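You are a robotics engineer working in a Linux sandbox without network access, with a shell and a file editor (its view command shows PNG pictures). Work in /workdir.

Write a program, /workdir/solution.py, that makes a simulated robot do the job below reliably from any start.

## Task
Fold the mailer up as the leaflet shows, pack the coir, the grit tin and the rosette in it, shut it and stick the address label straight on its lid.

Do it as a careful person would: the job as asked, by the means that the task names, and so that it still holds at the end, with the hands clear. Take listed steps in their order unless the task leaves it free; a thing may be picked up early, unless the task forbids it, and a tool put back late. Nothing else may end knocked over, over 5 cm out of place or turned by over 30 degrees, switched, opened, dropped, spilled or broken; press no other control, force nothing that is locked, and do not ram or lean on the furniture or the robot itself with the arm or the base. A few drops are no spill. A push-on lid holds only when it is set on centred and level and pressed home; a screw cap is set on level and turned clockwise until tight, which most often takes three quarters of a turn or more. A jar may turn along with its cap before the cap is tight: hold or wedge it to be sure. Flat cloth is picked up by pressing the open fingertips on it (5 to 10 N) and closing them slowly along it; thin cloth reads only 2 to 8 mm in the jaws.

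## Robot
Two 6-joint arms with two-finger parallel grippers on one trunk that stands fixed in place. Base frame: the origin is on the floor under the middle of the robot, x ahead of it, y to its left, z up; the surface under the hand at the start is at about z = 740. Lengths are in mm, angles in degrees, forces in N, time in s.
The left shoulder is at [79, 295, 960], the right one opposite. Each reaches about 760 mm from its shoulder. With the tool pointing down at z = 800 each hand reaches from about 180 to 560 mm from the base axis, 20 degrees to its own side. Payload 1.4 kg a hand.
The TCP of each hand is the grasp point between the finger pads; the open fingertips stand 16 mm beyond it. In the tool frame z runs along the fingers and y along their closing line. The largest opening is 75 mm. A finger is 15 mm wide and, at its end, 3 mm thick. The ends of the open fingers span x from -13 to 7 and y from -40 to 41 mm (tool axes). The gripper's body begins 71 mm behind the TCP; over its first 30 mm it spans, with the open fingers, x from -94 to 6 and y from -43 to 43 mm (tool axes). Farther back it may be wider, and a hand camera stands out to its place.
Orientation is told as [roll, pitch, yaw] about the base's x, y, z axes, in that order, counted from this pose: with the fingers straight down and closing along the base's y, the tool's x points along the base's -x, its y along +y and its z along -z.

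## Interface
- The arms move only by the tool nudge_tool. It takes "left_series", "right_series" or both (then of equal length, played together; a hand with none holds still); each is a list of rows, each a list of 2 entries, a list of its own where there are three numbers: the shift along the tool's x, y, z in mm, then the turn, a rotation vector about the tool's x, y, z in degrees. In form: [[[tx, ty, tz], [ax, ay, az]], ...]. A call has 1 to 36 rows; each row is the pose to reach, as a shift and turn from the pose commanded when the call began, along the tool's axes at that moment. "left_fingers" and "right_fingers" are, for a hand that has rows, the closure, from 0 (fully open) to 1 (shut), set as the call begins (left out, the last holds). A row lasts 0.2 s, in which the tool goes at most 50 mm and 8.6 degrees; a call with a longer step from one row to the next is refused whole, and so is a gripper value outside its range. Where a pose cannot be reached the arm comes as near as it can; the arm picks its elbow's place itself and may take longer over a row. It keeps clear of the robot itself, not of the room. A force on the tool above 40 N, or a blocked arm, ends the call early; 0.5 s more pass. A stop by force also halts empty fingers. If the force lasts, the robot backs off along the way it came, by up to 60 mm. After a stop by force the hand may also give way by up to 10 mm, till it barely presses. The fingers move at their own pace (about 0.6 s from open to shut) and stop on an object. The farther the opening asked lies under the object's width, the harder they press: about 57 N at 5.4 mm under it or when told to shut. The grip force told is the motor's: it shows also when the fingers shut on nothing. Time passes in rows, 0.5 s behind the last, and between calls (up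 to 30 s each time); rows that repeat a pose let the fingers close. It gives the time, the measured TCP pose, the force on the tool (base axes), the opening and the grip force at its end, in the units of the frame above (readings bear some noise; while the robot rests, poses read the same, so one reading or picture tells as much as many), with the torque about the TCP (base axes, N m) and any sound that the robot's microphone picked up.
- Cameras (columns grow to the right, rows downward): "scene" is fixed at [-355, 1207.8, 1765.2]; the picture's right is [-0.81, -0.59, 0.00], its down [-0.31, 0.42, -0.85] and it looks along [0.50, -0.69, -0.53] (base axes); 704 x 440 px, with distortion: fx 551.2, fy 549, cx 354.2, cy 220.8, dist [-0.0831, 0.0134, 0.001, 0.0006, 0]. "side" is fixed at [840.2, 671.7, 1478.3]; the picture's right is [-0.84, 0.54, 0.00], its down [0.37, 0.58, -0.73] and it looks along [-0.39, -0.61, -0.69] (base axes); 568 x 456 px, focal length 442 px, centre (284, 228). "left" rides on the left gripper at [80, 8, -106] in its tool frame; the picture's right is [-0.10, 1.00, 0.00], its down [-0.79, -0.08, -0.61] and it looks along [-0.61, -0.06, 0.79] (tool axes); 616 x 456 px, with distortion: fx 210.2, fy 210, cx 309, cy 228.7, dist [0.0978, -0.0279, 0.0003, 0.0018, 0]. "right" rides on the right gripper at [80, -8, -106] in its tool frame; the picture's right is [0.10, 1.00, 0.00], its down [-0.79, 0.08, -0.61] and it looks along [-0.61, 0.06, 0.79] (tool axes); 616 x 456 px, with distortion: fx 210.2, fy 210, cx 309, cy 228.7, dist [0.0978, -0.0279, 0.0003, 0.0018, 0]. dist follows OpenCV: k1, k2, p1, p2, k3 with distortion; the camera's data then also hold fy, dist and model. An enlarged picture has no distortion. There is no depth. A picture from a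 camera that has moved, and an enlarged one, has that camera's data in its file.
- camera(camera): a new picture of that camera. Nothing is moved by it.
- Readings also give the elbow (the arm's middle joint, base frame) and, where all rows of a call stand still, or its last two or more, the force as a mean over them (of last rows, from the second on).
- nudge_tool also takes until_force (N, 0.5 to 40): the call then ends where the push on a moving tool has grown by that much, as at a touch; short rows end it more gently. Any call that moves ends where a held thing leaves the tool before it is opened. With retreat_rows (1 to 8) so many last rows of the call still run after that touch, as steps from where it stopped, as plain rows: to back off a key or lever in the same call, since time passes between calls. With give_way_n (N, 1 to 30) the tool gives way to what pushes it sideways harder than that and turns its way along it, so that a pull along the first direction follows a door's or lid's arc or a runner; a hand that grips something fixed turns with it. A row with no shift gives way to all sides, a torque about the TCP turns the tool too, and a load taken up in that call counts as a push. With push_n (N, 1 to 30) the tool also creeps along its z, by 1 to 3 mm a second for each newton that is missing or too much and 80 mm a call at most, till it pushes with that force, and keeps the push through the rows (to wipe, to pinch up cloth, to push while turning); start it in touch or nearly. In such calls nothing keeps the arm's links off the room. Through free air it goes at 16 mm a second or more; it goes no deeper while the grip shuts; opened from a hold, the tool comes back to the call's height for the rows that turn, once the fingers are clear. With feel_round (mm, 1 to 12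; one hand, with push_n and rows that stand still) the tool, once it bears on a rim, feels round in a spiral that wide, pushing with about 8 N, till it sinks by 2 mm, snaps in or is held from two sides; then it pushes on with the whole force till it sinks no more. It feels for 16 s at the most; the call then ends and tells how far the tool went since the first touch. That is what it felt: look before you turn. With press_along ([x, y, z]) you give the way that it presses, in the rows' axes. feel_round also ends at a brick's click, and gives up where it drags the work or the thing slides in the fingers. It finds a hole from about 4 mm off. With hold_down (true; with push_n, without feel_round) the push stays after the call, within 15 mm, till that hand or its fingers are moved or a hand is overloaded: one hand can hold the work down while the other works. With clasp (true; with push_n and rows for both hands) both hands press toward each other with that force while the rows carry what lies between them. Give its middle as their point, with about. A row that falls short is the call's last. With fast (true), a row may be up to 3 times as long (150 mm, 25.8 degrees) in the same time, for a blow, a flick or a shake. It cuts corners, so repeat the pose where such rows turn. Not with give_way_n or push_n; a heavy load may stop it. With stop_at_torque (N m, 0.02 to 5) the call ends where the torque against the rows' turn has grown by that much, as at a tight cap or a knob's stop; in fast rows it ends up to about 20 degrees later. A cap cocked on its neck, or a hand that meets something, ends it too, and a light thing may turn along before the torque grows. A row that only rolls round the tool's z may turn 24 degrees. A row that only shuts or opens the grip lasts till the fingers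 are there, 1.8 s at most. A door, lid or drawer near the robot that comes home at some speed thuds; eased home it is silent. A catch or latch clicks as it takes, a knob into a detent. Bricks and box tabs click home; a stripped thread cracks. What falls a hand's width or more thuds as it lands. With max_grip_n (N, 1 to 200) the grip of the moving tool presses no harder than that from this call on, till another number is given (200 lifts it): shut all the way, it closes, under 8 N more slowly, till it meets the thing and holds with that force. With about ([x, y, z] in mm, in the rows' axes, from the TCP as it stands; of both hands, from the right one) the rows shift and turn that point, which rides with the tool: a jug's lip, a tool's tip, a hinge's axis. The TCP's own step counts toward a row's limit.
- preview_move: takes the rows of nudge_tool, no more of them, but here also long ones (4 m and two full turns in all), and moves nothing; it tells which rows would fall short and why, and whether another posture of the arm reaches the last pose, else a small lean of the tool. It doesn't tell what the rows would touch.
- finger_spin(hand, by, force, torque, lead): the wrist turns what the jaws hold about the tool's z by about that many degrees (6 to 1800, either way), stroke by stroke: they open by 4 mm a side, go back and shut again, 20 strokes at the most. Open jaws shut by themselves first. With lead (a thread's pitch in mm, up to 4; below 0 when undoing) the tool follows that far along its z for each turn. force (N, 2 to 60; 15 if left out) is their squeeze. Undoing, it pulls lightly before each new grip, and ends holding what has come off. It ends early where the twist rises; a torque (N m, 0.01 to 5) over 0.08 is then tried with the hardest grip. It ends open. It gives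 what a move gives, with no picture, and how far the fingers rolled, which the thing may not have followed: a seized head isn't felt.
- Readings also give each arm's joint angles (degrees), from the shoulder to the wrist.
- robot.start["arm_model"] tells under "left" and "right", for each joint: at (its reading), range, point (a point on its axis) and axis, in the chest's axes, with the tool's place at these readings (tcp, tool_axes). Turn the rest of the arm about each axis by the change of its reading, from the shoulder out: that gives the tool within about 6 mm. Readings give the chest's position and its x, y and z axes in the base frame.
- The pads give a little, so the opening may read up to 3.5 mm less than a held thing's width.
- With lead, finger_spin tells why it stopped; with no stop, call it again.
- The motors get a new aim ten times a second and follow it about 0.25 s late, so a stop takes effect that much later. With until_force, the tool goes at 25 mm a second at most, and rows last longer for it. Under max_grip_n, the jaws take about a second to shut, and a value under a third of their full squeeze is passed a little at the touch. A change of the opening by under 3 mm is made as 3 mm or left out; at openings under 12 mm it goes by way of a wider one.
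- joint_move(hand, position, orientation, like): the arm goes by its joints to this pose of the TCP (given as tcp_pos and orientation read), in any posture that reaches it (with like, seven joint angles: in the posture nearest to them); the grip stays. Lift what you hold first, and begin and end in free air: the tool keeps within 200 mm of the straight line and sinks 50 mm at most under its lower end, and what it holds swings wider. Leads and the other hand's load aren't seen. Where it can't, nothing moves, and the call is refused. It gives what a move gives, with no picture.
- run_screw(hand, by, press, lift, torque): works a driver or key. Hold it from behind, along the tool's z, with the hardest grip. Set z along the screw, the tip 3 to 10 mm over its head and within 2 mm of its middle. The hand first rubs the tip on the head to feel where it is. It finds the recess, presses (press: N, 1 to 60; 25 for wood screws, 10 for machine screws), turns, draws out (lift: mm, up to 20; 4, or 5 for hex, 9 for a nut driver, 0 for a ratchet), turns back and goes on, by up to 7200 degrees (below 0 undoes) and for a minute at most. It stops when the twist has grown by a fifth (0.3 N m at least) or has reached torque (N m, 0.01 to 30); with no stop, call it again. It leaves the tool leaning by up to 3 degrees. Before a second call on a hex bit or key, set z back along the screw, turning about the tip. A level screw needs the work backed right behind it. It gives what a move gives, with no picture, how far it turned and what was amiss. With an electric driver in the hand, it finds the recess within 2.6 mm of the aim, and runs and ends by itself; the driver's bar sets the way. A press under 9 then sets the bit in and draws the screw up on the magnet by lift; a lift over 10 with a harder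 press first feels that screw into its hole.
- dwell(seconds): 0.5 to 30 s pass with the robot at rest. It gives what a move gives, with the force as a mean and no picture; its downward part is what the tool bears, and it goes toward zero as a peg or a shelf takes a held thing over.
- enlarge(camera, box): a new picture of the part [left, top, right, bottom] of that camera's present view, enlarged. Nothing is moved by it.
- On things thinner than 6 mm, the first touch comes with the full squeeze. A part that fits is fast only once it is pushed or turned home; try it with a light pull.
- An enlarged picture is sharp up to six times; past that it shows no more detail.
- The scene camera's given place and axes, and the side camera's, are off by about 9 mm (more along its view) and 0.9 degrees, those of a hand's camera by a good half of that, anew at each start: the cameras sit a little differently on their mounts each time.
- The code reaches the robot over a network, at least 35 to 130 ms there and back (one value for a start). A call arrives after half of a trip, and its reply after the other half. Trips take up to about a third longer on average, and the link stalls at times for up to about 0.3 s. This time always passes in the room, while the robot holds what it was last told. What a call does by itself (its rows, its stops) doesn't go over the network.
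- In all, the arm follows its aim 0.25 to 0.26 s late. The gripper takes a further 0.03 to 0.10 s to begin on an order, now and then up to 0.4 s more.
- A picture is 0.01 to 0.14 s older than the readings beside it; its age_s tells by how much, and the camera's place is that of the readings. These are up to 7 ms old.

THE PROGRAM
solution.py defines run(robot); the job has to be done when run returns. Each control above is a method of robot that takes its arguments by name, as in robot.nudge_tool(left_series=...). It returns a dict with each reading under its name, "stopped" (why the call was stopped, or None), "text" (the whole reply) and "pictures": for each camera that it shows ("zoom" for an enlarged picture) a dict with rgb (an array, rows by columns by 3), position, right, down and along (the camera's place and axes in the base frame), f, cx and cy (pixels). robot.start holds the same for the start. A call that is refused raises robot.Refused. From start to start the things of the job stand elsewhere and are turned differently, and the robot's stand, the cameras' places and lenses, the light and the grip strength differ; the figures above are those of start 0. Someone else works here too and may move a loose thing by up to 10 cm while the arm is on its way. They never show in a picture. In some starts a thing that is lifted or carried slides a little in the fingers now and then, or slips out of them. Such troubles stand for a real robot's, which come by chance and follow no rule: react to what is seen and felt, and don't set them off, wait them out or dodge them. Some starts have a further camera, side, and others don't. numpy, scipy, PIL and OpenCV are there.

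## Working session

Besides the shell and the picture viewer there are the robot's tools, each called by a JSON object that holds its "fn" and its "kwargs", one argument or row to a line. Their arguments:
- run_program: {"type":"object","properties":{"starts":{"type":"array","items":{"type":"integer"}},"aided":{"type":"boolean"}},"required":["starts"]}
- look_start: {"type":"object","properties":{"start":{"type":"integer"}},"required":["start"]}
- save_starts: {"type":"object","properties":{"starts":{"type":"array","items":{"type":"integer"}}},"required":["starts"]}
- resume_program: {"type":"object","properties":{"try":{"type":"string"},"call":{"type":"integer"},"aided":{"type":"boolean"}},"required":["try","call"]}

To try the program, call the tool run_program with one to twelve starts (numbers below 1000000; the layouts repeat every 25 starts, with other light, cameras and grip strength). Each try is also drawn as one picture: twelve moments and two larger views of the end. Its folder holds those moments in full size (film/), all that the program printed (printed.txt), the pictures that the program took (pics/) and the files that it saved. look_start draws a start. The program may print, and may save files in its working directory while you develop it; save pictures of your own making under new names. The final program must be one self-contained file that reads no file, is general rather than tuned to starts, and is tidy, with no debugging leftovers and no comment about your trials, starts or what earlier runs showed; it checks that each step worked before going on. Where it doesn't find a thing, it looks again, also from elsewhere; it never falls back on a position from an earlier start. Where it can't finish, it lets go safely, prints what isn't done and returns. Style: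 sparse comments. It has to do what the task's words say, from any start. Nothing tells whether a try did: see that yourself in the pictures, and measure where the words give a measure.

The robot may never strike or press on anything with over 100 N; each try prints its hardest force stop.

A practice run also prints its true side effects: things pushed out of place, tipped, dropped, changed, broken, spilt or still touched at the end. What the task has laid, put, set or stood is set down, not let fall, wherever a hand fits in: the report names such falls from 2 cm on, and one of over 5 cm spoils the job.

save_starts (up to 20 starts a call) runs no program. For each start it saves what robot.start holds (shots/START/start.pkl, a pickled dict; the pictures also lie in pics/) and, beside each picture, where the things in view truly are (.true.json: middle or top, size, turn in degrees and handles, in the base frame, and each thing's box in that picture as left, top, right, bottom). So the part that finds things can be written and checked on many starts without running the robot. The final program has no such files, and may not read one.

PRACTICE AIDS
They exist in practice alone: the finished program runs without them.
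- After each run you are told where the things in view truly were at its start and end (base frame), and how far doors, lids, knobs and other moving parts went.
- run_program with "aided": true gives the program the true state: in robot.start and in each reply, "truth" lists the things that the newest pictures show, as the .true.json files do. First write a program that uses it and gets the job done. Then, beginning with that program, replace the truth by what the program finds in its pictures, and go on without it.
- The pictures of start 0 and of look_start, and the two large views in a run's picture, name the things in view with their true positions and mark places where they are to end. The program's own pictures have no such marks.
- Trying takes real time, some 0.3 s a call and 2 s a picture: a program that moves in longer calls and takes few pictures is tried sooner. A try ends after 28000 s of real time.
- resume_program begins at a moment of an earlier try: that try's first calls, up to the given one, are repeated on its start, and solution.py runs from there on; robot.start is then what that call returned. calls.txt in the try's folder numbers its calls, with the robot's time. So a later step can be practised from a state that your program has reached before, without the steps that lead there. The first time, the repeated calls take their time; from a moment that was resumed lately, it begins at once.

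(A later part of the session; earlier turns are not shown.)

```bash
cd /workdir && for s in 50 72; do echo "#### $s"; W=135 ./sg 179_start$s fold_flaps shut_box | grep -v "sett \|approach" | cut -d' ' -f2- | sed 's/ [LR]\(top\|inn\)=[0-9]*\/[0-9]*//g'; done
```

```text
#### 50
fold_flaps /343 t=606
fold_flaps:423 trav L -47 214 171 F 6 0 0 w0
hold_front:395 LOOK R q0.43 err -1 0 r-0.5 t0
hold_front:395 go R -67 64 46 F -1 0 3 w29.6
hold_front:395 jaws R -65 66 45 F -2 0 2 w2.6
fold_wing:417 LOOK L q0.51 err -2 0 r-0.8 t0 lid=-16/-14 Lwin=6/2?
turn_wing:402 trav L 80 184 165 F -10 -3 -2 w44.2
turn_wing:402 go L 73 138 125 F 9 2 -2 w44.2
turn_wing:402 jaws L 76 137 126 F 6 1 0 w1.9 Lwin=7
turn_wing:403 go L 27 118 128 F -4 1 -3 w1.9 Lwin=55 x=409 y=12 yaw=1
turn_wing:404 jaws L 26 118 128 F -4 1 -1 w30.1 Lwin=48
turn_wing:404 leav L -1 140 168 F 4 -3 0 w30.1 back=90
turn_wing:405 LOOK L q0.52 err -1 1 r0.1 t0 lid=-9/-7 Lwin=47/48
squeeze_wing:412 trav L 70 193 149 F -8 -4 1 w60
squeeze_wing:412 go L 64 153 131 F 8 3 -2 w60
squeeze_wing:412 go L 69 51 140 F -9 1 0 w60.2 lid=-17 Lwin=128
squeeze_wing:413 insi L 66 47 138 F 2 2 -1 w40.6 lid=-14 Lwin=141
squeeze_wing:413 insi L 64 46 137 F 9 3 -1 w28 lid=-10 Lwin=151
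squeeze_wing:413 insi L 66 46 137 F 7 1 -3 w18.2 lid=-7 Lwin=162
squeeze_wing:414 insi L 65 56 137 F -4 -1 -2 w46.2 lid=-12 Lwin=136
squeeze_wing:414 leav L 68 174 159 F -9 -4 1 w46.2 Lwin=85
squeeze_wing:415 LOOK L q0.51 err -1 -1 r-0.8 t0 lid=-14/-13 Lwin=88/85?
leave_front:398 jaws R -64 64 45 F -4 2 1 w30.4
leave_front:398 shif R -74 98 153 F -1 -1 -2 w30.4
leave_front:398 trav R -58 216 170 F 6 0 0 w30.4
hold_front:395 LOOK L q0.45 err -1 0 r-0.5 t0 Lout=96/90
hold_front:395 go L -66 51 46 F 1 -1 4 w30.1
hold_front:395 jaws L -63 51 45 F -6 1 2 w2.4
fold_wing:417 LOOK R q0.49 err -1 -1 r-0.0 t0 lid=-15/-13? Rwin=-1/0?
turn_wing:402 trav R 75 187 164 F -11 -3 -1 w43.5
turn_wing:402 go R 70 141 125 F 6 1 1 w43.5
turn_wing:402 jaws R 71 141 124 F 8 1 1 w1.9 Rwin=7
turn_wing:403 go R 24 121 125 F -3 0 -2 w2.1 Rwin=56 x=412 y=9 yaw=-1
turn_wing:404 jaws R 24 121 124 F 0 0 0 w30.1 Rwin=48
turn_wing:404 leav R -6 141 165 F 4 -4 -2 w30.1
turn_wing:405 LOOK R q0.53 err -1 -1 r0.2 t0 lid=-7/-13? Rwin=47/48
squeeze_wing:412 trav R 67 193 151 F -8 -3 1 w59.8
squeeze_wing:412 go R 62 152 130 F 7 3 -2 w59.8
squeeze_wing:412 go R 69 54 137 F -7 2 1 w59.8 lid=-14 Rwin=135
squeeze_wing:413 insi R 64 51 134 F 8 2 -2 w41.9 Rwin=143
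squeeze_wing:413 insi R 63 49 134 F 8 2 -1 w29.1 lid=-10 Rwin=151
squeeze_wing:413 insi R 64 49 135 F 6 0 0 w19.2 lid=-7 Rwin=161
squeeze_wing:414 insi R 64 57 133 F -1 -1 -2 w46.2 lid=-11 Rwin=139
squeeze_wing:414 leav R 68 176 157 F -8 -3 0 w46.2 Rwin=86
squeeze_wing:415 LOOK R q0.50 err -1 1 r0.1 t0 lid=-14/-11? Rwin=88/86?
fold_tuck:436 LOOK R q0.50 err -2 1 r0.1 t0 lid=-14/-11? tuck=2/1?
fold_tuck:437 trav R 89 82 274 F -5 1 -1 w56.5 !! right ..(row 12: joint 4 at its end ; short by 10.0 mm and 4.0 degrees)
fold_tuck:437 trav R 89 81 274 F -9 3 -4 w56.5 !! right ..(row 2: joint 4 at its end ; short by 3.0 mm and 1.0 degrees)
fold_tuck:437 trav R 89 79 273 F 2 0 4 w56.5 !! right ..(row 2: joint 4 at its end ; short by 5.0 mm and 1.0 degrees)
fold_tuck:437 go R 92 31 222 F -10 5 -4 w56.5
fold_tuck:437 jaws R 89 32 221 F -2 1 2 w2.1 tuck=12
fold_tuck:438 go R 48 36 215 F 1 -4 -4 w1.9 lid=-3 tuck=51 x=415 y=12 yaw=1
fold_tuck:439 jaws R 48 36 214 F 0 -1 0 w30.1 lid=-5
fold_tuck:439 leav R 6 71 255 F 3 -4 1 w30.1
fold_tuck:439 LOOK R q0.51 err -1 0 r-0.0 t0 lid=-5/-5 tuck=48/50?
leave_front:398 jaws L -67 51 44 F 0 0 0 w30.4
leave_front:398 shif L -72 86 153 F 0 -1 -2 w30.4
leave_front:398 trav L -53 214 169 F -3 -1 0 w30.4
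shut_box /418 t=753
#### 72
fold_flaps /415 t=705
fold_flaps:423 trav L -54 214 173 F 4 0 0 w0
hold_front:395 LOOK R q0.47 err -1 0 r0.4 t0
hold_front:395 go R -68 67 46 F -1 -2 3 w29.6
hold_front:395 jaws R -64 66 45 F -6 4 2 w2.6 x=410
fold_wing:417 LOOK L q0.54 err -1 1 r0.6 t0 lid=-16/-16 Lwin=7/2?
turn_wing:402 trav L 80 186 168 F -10 -2 -2 w44.2
turn_wing:402 go L 71 140 126 F 10 1 -1 w44.2
turn_wing:402 jaws L 73 141 126 F 10 1 0 w2.1 Lwin=8
turn_wing:403 go L 21 120 128 F -5 1 -2 w2.1 Lwin=56 x=413 y=12
turn_wing:404 jaws L 23 120 129 F -4 1 0 w30.1 Lwin=48
turn_wing:404 leav L -5 140 168 F 4 -2 0 w30.1
turn_wing:405 LOOK L q0.53 err -2 1 r0.1 t0 lid=-7/-6 Lwin=47/48
squeeze_wing:412 trav L 65 195 155 F -9 -4 0 w59.8
squeeze_wing:412 go L 60 155 132 F 8 4 -2 w59.8
squeeze_wing:412 go L 67 54 139 F -4 2 2 w60 lid=-16 Lwin=131 y=9
squeeze_wing:413 insi L 64 50 135 F 7 2 -1 w42.2 lid=-13 Lwin=143
squeeze_wing:413 insi L 63 50 136 F 8 2 0 w29.3 lid=-10 Lwin=151
squeeze_wing:413 insi L 63 50 135 F 8 2 0 w19.4 lid=-7 Lwin=161
squeeze_wing:414 insi L 63 58 134 F -3 -1 -4 w46.6 lid=-11 Lwin=138
squeeze_wing:414 leav L 62 177 161 F -8 -3 -1 w46.4 back=89 Lwin=85
squeeze_wing:415 LOOK L q0.51 err -2 1 r0.5 t0 lid=-14/-13 Lwin=87/85?
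leave_front:398 jaws R -68 67 43 F 2 -2 0 w30.4
leave_front:398 shif R -74 99 151 F -1 -1 -2 w30.4
leave_front:398 trav R -51 216 168 F 4 -1 0 w30.4
hold_front:395 LOOK L q0.48 err 0 0 r0.6 t0
hold_front:395 go L -64 58 44 F 0 0 4 w30.1
hold_front:395 jaws L -65 51 45 F -3 1 2 w2.6
fold_wing:417 LOOK R q0.49 err 0 -1 r0.1 t0 lid=-14/-12 Rwin=-1/-1?
turn_wing:402 trav R 77 184 166 F -9 -1 -1 w43.5 x=416
turn_wing:402 go R 71 139 125 F 9 0 -1 w43.5
turn_wing:402 jaws R 72 138 125 F 7 0 -1 w2.1 Rwin=6
turn_wing:403 go R 24 118 126 F -3 1 -4 w2.1 Rwin=56 y=7
turn_wing:404 jaws R 26 117 128 F -2 1 -2 w30.1 Rwin=49
turn_wing:404 leav R -4 140 166 F 3 -3 0 w30.1
turn_wing:405 LOOK R q0.54 err -1 0 r0.3 t0 lid=-6/-5 Rwin=47/49
squeeze_wing:412 trav R 69 192 152 F -8 -3 0 w59.8
squeeze_wing:412 go R 63 151 132 F 9 3 -2 w59.8
squeeze_wing:412 go R 69 50 140 F -8 2 1 w59.8 lid=-15 Rwin=132 y=9
squeeze_wing:413 insi R 66 48 136 F 8 1 -1 w42.1 lid=-12 Rwin=144
squeeze_wing:413 insi R 64 46 135 F 9 1 -1 w28.3 lid=-8 Rwin=153
squeeze_wing:413 insi R 65 46 136 F 3 0 -1 w18.4 lid=-6 Rwin=162
squeeze_wing:414 insi R 67 55 135 F 1 -1 -2 w46.6 lid=-11 Rwin=140
squeeze_wing:414 leav R 70 175 157 F -8 -2 1 w46.4 Rwin=86
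squeeze_wing:415 LOOK R q0.52 err 0 0 r0.6 t0 lid=-13/-12 Rwin=87/86?
fold_tuck:436 LOOK R q0.49 err -1 1 r0.8 t0 lid=-13/-12? tuck=1/1?
fold_tuck:437 trav R 121 72 286 F -5 -1 -3 w56.5 !! right ..(row 12: joint 4 at its end ; short by 11.0 mm and 4.0 degrees)
fold_tuck:437 trav R 92 79 267 F 9 -4 0 w56.5 !! right ..(row 5: joint 4 at its end ; short by 3.0 mm and 2.0 degrees)
fold_tuck:437 go R 107 66 232 F 0 13 10 w57.3 front=91 lid=-27 y=14 yaw=3
fold_tuck:437 jaws R 122 66 239 F 5 13 17 w0
fold_tuck:439 jaws R 130 66 245 F 3 14 18 w28.6
fold_tuck:439 leav R 99 70 275 F -7 6 8 w29.8 tuck=2 !! right ..(row 3: joint 4 at its end ; short by 24.0 mm and 0.0 degrees)
fold_tuck:439 LOOK R q0.51 err -2 0 r0.2 t0 lid=-7/-6 tuck=2/2?
fold_tuck:436 LOOK R q0.48 err -1 0 r0.1 t0 lid=-7/-6 tuck=2/2?
fold_tuck:437 trav R 67 87 246 F -12 2 -7 w56 yaw=1 !! right ..(row 12: joint 4 at its end ; short by 20.0 mm and 8.0 degrees)
fold_tuck:437 trav R 77 74 278 F -7 1 -7 w56 y=11
fold_tuck:437 go R 51 40 219 F 10 -4 2 w56
fold_tuck:437 jaws R 55 39 219 F 6 -2 1 w2.2 lid=2 tuck=-5
fold_tuck:438 go R 28 35 213 F 2 -1 -1 w2.2 front=87 lid=13 tuck=36 x=425 y=-2 tilt=3 !! the left forearm leant on something, up to
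fold_tuck:439 jaws R 29 33 213 F 1 -1 -4 w30.2 front=89 lid=2 tuck=42 x=418 y=4 tilt=1 !! the left forearm leant on something, up t
fold_tuck:439 leav R -10 71 259 F 3 -4 0 w30.2
fold_tuck:439 LOOK R q0.49 err -1 1 r0.5 t1 lid=0/2 tuck=43/42?
leave_front:398 jaws L -64 54 47 F -1 0 1 w30.4
leave_front:398 shif L -74 90 154 F 0 0 -2 w30.4
leave_front:398 trav L -58 213 171 F -6 0 -2 w30.4
shut_box /503 t=868
fold_flaps /546 t=945
fold_flaps:423 trav L -58 214 173 F -8 -1 -2 w0
shut_box /547 t=948
```

```bash
cd /workdir && for s in 57 74; do echo "#### $s"; W=200 ./sg 179_start$s fold_flaps shut_box | grep -v "sett " | cut -d' ' -f2- | sed 's/ [LR]\(top\|inn\)=[0-9]*\/[0-9]*//g' | grep -B13 -m1 FAILED; done
```

```text
#### 57
#### 74
```

```bash
cd /workdir && wc -l kin.py see.py bot.py eye.py job.py dev.py && cat sg && cat bs | head -40 && cat dev.py
```

```text
   55 kin.py
  248 see.py
  185 bot.py
  106 eye.py
  558 job.py
  141 dev.py
 1293 total
#!/bin/bash
# sg run_start from [to]
sed -n "/== $2/,/== ${3:-zzz}/p" /workdir/runs/$(ls /workdir/runs | grep "^$1\$")/log.txt | sed 's/(1 is at the shoulder)//; s/(the readings are from after.*//; s/; the commanded pose is now.*//; s/the force on the tool passed its limit/FORCE/; s/stopped in row/row/' | cut -c1-${W:-170}
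#!/bin/bash
n=${1:-$(ls /workdir/runs | tail -1 | cut -c1-3)}
for d in /workdir/runs/${n}_*; do echo "## $(basename $d) $(grep '^==' $d/log.txt | tail -1) stops:$(grep -c 'passed its limit' $d/log.txt) short:$(grep -c 'short by' $d/log.txt)"; grep -A1 "FAILED" $d/log.txt | cut -c1-330; grep -A30 Traceback $d/printed.txt | tail -4; done
import sys, pickle, glob, os, traceback
from bot import *
from PIL import Image
np.set_printoptions(precision=1,suppress=True,linewidth=200)
FULL={'front':'front wall','back':'back wall','lid':'lid','tuck':'tuck flap'}
for k in SG: FULL.update({k+' '+a:k+' '+b for a,b in [('front ear',)*2,('back ear',)*2,('wing','lid wing'),('outer','outer wall'),('top','wall top'),('inner','inner wall')]})
def extra(r): return [l for l in r['text'].split('\n') if l and not l.startswith(('left_','right_','chest','time_s','left joints','right joints','head pan'))]
def short(n): return n if ' ' not in n else n[0].upper()+(''.join(w[0] for w in n.split()[1:]) if 'ear' in n else n.split()[1][:3])
def true_things(th,X=lambda p:p):
    def rim(c,yaw,a,b,z): return [X(vec(*c[:2],0)+rv(UP*yaw)@(u*a/2,v*b/2,740+z)) for u in np.linspace(-1,1,9) for v in np.linspace(-1,1,9) if max(abs(u),abs(v))==1]
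    t=th['address label']; P=rim(t['centre']+rv(UP*(t['yaw']+90))[:,0]*37.7,t['yaw'],120,118,77)
    t=th['grit tin']; P+=rim(t['centre'],t['yaw'],100,260,9)+rim(t['centre'],t['yaw'],60,215,42)
    return np.array(P)
SABOTAGE=(7,12,16)
class Dev(Bot):
    n=0; clicks=0; gauge=None; seen={}; done='second_side'
    def __init__(s,robot):
        s.th={}; s.note(robot.start); super().__init__(robot)
    def note(s,r):
        for t in r.get('truth',[]): s.th[t['name']]=t
        if r.get('truth'):
            s.fresh={t['name'] for t in r['truth']}
            if 'mailer' not in s.fresh and 'mailer' in s.th:
                Q,t=Mailer((0,0,0),np.eye(3),s.angles()).panels(); A,Bq=[],[]
                for n in ('front','back','left outer','right outer','lid'):
                    if 'mailer '+FULL[n] in s.fresh:
                        P=np.array(PARTS[n][3]); i=NAMES.index(n); A.append(complex(*(Q[i]@(*(P.min(0)+P.max(0))/2,0)+t[i])[:2])); Bq.append(complex(*s.th['mailer '+FULL[n]]['centre'][:2]))
                if len(A)>1 and np.std(A)>25:
                    A,Bq=np.array(A),np.array(Bq); k=((Bq-Bq.mean())*np.conj(A-A.mean())).sum(); k/=abs(k); c=Bq.mean()-k*A.mean()
                    s.th['mailer']=dict(s.th['mailer'],centre=[c.real,c.imag,741],yaw=np.degrees(np.angle(k))-90,tilt=0)
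    def call(s,name,**kw):
        s.n+=1; r=super().call(name,**kw); s.note(r)
        if name=='preview_move': return r
        f=sys._getframe(1)
        while f.f_back and f.f_code.co_filename.endswith(('bot.py','dev.py')): via=f.f_code.co_name; f=f.f_back
        notes=[e[:6]+'..'+e[e.find('(row'):][:90] if 'out of reach' in e else e[:110] for e in extra(r) if 'stops so far' not in e and (name not in ('camera','enlarge') or 'heard' in e)]
        hands=[h for h in SG if h+'_series' in kw]
        if hands or notes:
            T=s.truth() if s.gauge else Frame(380,0,0); out='%d %s:%d %s'%(s.n,f.f_code.co_name,f.f_lineno,via[:4])
            for h in hands: out+=' %s %d %d %d F %d %d %d w%.3g'%(h[0].upper(),*T.local(h,s.tip(h)).round(),*(T.axes(h).T@s.force(h)).round(),round(s.width(h),1))
            if s.gauge:
                if not hasattr(s,'told'): s.told={}
                now=s.angles()|{'x':T.o[0],'y':T.o[1],'yaw':T.yaw,'tilt':s.th['mailer']['tilt']}
                for n,a in now.items():
                    if abs(a-s.told.get(n,0))>=2: s.told[n]=a; out+=' %s=%.0f'%(short(n),a)
            t=s.th.get('address label')
            if t and 'address label' in s.fresh and s.gauge and f.f_code.co_name in ('peel','stick','press','dab'):
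                F=s.seen['label'] if f.f_code.co_name=='peel' else T; now='lab %d %d %d r%.0f t%.0f %s'%(*F.local(L,s.X(t['centre'])),t['yaw']+90-F.yaw,t['tilt'],t.get('foot_top_z',''))
                if now!=getattr(s,'lab',''): s.lab=now; out+=' '+now
            print(out,*['!! '+e for e in notes])
        return r
    def judge(s,h,cam,shift,tilt,loose,box,share):
        true=s.model() if s.gauge else box; f=sys._getframe(2)
        while f.f_code.co_filename.endswith('eye.py'): f=f.f_back
        os.makedirs('looks',exist_ok=True); pickle.dump((h,cam.rgb,cam.o,cam.R,cam.f,cam.c,cam.dist,s.box,shift,tilt,loose,true,[n for n,f in FULL.items() if 'mailer '+f in s.fresh]),open('looks/%03d.pkl'%s.n,'wb'))
        print('%d %s:%d LOOK %s q%.2f err %d %d r%.1f t%.0f'%(s.n,f.f_code.co_name,f.f_lineno,h[0].upper(),share,*(true.R.T@(box.o-true.o))[:2].round(),logR(true.R.T@box.R)[2],norm(logR(true.R.T@box.R)[:2])),' '.join('%s=%.0f/%.0f%s'%(short(n),box.A[n],true.A[n],'' if 'mailer '+FULL[n] in s.fresh else '?') for n in NAMES[1:] if loose.get(n.replace(' ','_'),0)>3 or abs(box.A[n]-true.A[n])>6 and 'mailer '+FULL[n] in s.fresh))
    def judge_thing(s,name,place,cam):
        t=s.th.get('address label' if name=='label' else name); os.makedirs('looks',exist_ok=True); pickle.dump((name,cam.rgb,cam.o,cam.R,cam.f,cam.c,cam.dist,t and s.X(t['centre'])),open('looks/%03d%s.pkl'%(s.n,name[0]),'wb'))
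        if place is None or t is None: return print(s.n,'SPY',name,place and place.o[:2])
        print(s.n,'SPY',name,'err',(place.o-s.X(t['centre']))[:2].round(1),'r%.1f'%((place.yaw-t['yaw']-90*(name=='label')-logR(s.gauge[0])[2]+90)%180-90) if name in ('coir','label') else '',t['centre'],t['tilt'])
    def sabotage(s,h):
        k=int(os.getcwd().split('start')[-1]); hit=k%25 in SABOTAGE and h==s.first and not hasattr(s,'spoilt')
        if hit: s.spoilt=1; print('SABOTAGE')
        return hit
    def true_things(s):
        import t1
        here=os.getcwd(); os.chdir('/workdir'); th=t1.things(int(here.split('start')[-1])%25); os.chdir(here)
        return true_things(th,s.X)
    def set_gauge(s,box):
        if 'mailer' not in s.th: return
        m=s.th['mailer']; Q=box.R@rv((0,0,-m['yaw']-90)); s.gauge=Q,box.o-Q@(*m['centre'][:2],740); print('gauge',box.o[:2]-m['centre'][:2],logR(Q)[2].round(1))
    def X(s,p): return s.gauge[0]@p+s.gauge[1] if s.gauge else vec(*p)
    def truth(s):
        m=s.th['mailer']; return Frame(*s.X(m['centre'])[:2],m['yaw']+90+logR(s.gauge[0])[2])
    def angles(s): return {n:s.th['mailer '+f]['now'] for n,f in FULL.items() if 'mailer '+f in s.th}
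    def st(s,M,tag,h,*names,at=TIP,side=None):
        if 'mailer' not in s.th: return print(tag,h[0],M.local(h,s.tip(h,at)).round(),'F',s.force(h).round(),'w%.0f'%s.width(h))
        T=s.truth(); d=M.R.T@(T.o-M.o); full=lambda n:'mailer '+FULL.get(n,FULL.get((side or h)+' '+n))
        A=' '.join('%s=%s'%(''.join(w[0] for w in n.split()) if ' ' in n else n[:3],'%.0f'%s.th[full(n)]['now'] if full(n) in s.fresh else '?') for n in names)
        print(tag,h[0],M.local(h,s.tip(h,at)).round().astype(int),'F',(M.axes(h).T@s.force(h)).round().astype(int),'w%.0f'%s.width(h),A,'M %.0f %.0f r%.0f t%.0f'%(*d[:2],T.yaw-M.yaw,s.th['mailer']['tilt']))
    def all(s): print('  ALL',' | '.join(f"{n} {a:.0f}" for n,a in s.angles().items() if abs(a)>2),'| M',s.truth().o[:2],'%.0f'%s.truth().yaw)
    def pic(s,cam,name=None):
        p=s.call('camera',camera=cam)['pictures'][cam]
        if name: Image.fromarray(p['rgb']).save(name+'.png')
        return p
    def zoom(s,cam,X,w,name):
        if not hasattr(s,'cams'): s.cams={}
        if cam not in s.cams: s.cams[cam]=Cam(s.pic(cam))
        c=s.cams[cam].px(X); H,W=s.cams[cam].rgb.shape[:2]; h=w*H/W; x=np.clip(c[0],w,W-w); y=np.clip(c[1],h,H-h)
        Image.fromarray(s.call('enlarge',camera=cam,box=[int(x-w),int(y-h),int(x+w),int(y+h)])['pictures']['zoom']['rgb']).save(name+'.png')
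    def model(s):
        T=s.truth(); m=s.th['mailer']; box=Mailer(T.o,T.R,s.angles())
        if m['tilt'] or any(s.th.get(k,{'centre':[0,0,0]})['centre'][2]>746 for k in ('mailer','mailer front wall') if k in s.fresh and s.th[k].get('now',0)<3):
            def off(v):
                b=Mailer(T.o+v[:3],T.R@rv(v[3:]),box.A); Q,t=b.panels(); out=[]
                for n,f in [('base',0),*FULL.items()]:
                    k='mailer '+f if f else 'mailer'
                    if k in s.fresh and n.split()[-1] in ('base','front','back','outer','inner','top'):
                        P=np.array(PARTS[n][3]); i=NAMES.index(n); out+=list(Q[i]@(*(P.min(0)+P.max(0))/2,0)+t[i]-s.X(s.th[k]['centre']))
                return np.r_[out,v*.05]
            v=least_squares(off,np.zeros(6)).x; box=Mailer(T.o+v[:3],T.R@rv(v[3:]),box.A)
        return box
    def keep(s,h,tag):
        shot=s.shot(h); pickle.dump((shot.h,shot.cam.rgb,*shot.place(s.err[h]),s.model(),[n for n,f in FULL.items() if 'mailer '+f in s.fresh]),open('/workdir/keep/%s_%s.pkl'%(os.getcwd().split('/')[-1][:3]+'%d'%s.last['time_s'],tag),'wb'))
    def keep_label(s,h,tag):
        cam=s.shot(h).view(s.err); Image.fromarray(cam.rgb).save(tag+'.png'); t=s.th['address label']
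        pickle.dump((cam.rgb,cam.o,cam.R,cam.f,cam.c,cam.dist,s.pose(R),s.grip,s.box,s.model(),s.X(t['centre']),t),open('/workdir/keep/label_%s_%s.pkl'%(os.getcwd().split('/')[-1][:3],tag),'wb'))
    def __getstate__(s): return {k:v for k,v in s.__dict__.items() if k!='robot'}
def key(r): return '/workdir/ck/%.1f_%.1f_%.1f.pkl'%(r['time_s'],*r['left_tcp_pos'][:2])
def mark(B,stage):
    B.stage=stage; os.makedirs('/workdir/ck',exist_ok=True); pickle.dump(B,open(key(B.last),'wb')); print('== %s /%d t=%.0f'%(stage,B.n,B.last['time_s']))
def begin(robot):
    sys.stdout=open('log.txt','w',buffering=1)
    if robot.start['time_s']==0: B=Dev(robot); B.stage=None; return B
    now=vec(robot.start['time_s'],*robot.start['left_tcp_pos'][:2]); far=lambda f: round(norm((vec(*map(float,f.split('/')[-1][:-4].split('_')))-now)*(.5,1,1)),2)
    fs=[f for f in glob.glob('/workdir/ck/*.pkl') if far(f)<3]
    if not fs:
        f=max([f for f in glob.glob('/workdir/ck/*.pkl') if float(f.split('/')[-1].split('_')[0])<now[0]],key=os.path.getmtime); print('older',f)
        B=pickle.load(open(f,'rb')); B.robot=robot; B.last=robot.start; B.note(robot.start); B.sync(L,R); return B
    B=pickle.load(open(min(fs,key=far),'rb')); B.robot=robot; return B
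def play(robot,steps,until=None,first=None,tries=2):
    import job
    B=begin(robot); flat=[(f.__name__,g) for g,fs in steps.items() for f in fs]; names=[n for n,g in flat]
    if B.stage=='end': B.stage=B.done and names[names.index(B.done)+1]
    if first: B.stage=first
    i=names.index(B.stage) if B.stage else 0; fails={}
    while i<len(flat):
        n,g=flat[i]; mark(B,n)
        if n==until: return
        try: getattr(job,n)(B); B.done=n; i+=1
        except Exception as e:
            if not isinstance(e,Failed): print('CRASH',traceback.format_exc()[-700:])
            print('FAILED',n,e); B.all(); fails[g]=fails.get(g,0)+1
            for h in SG: B.pic(h,'z%d%s'%(sum(fails.values()),h[0]))
            try:
                job.release(B)
                if fails[g]>=tries: return print('GAVE UP')
                if B.first: job.take_stock(B)
            except Exception as e: return print('FAILED stock',e)
            i=names.index(steps[g][0].__name__)
    mark(B,'end')
```

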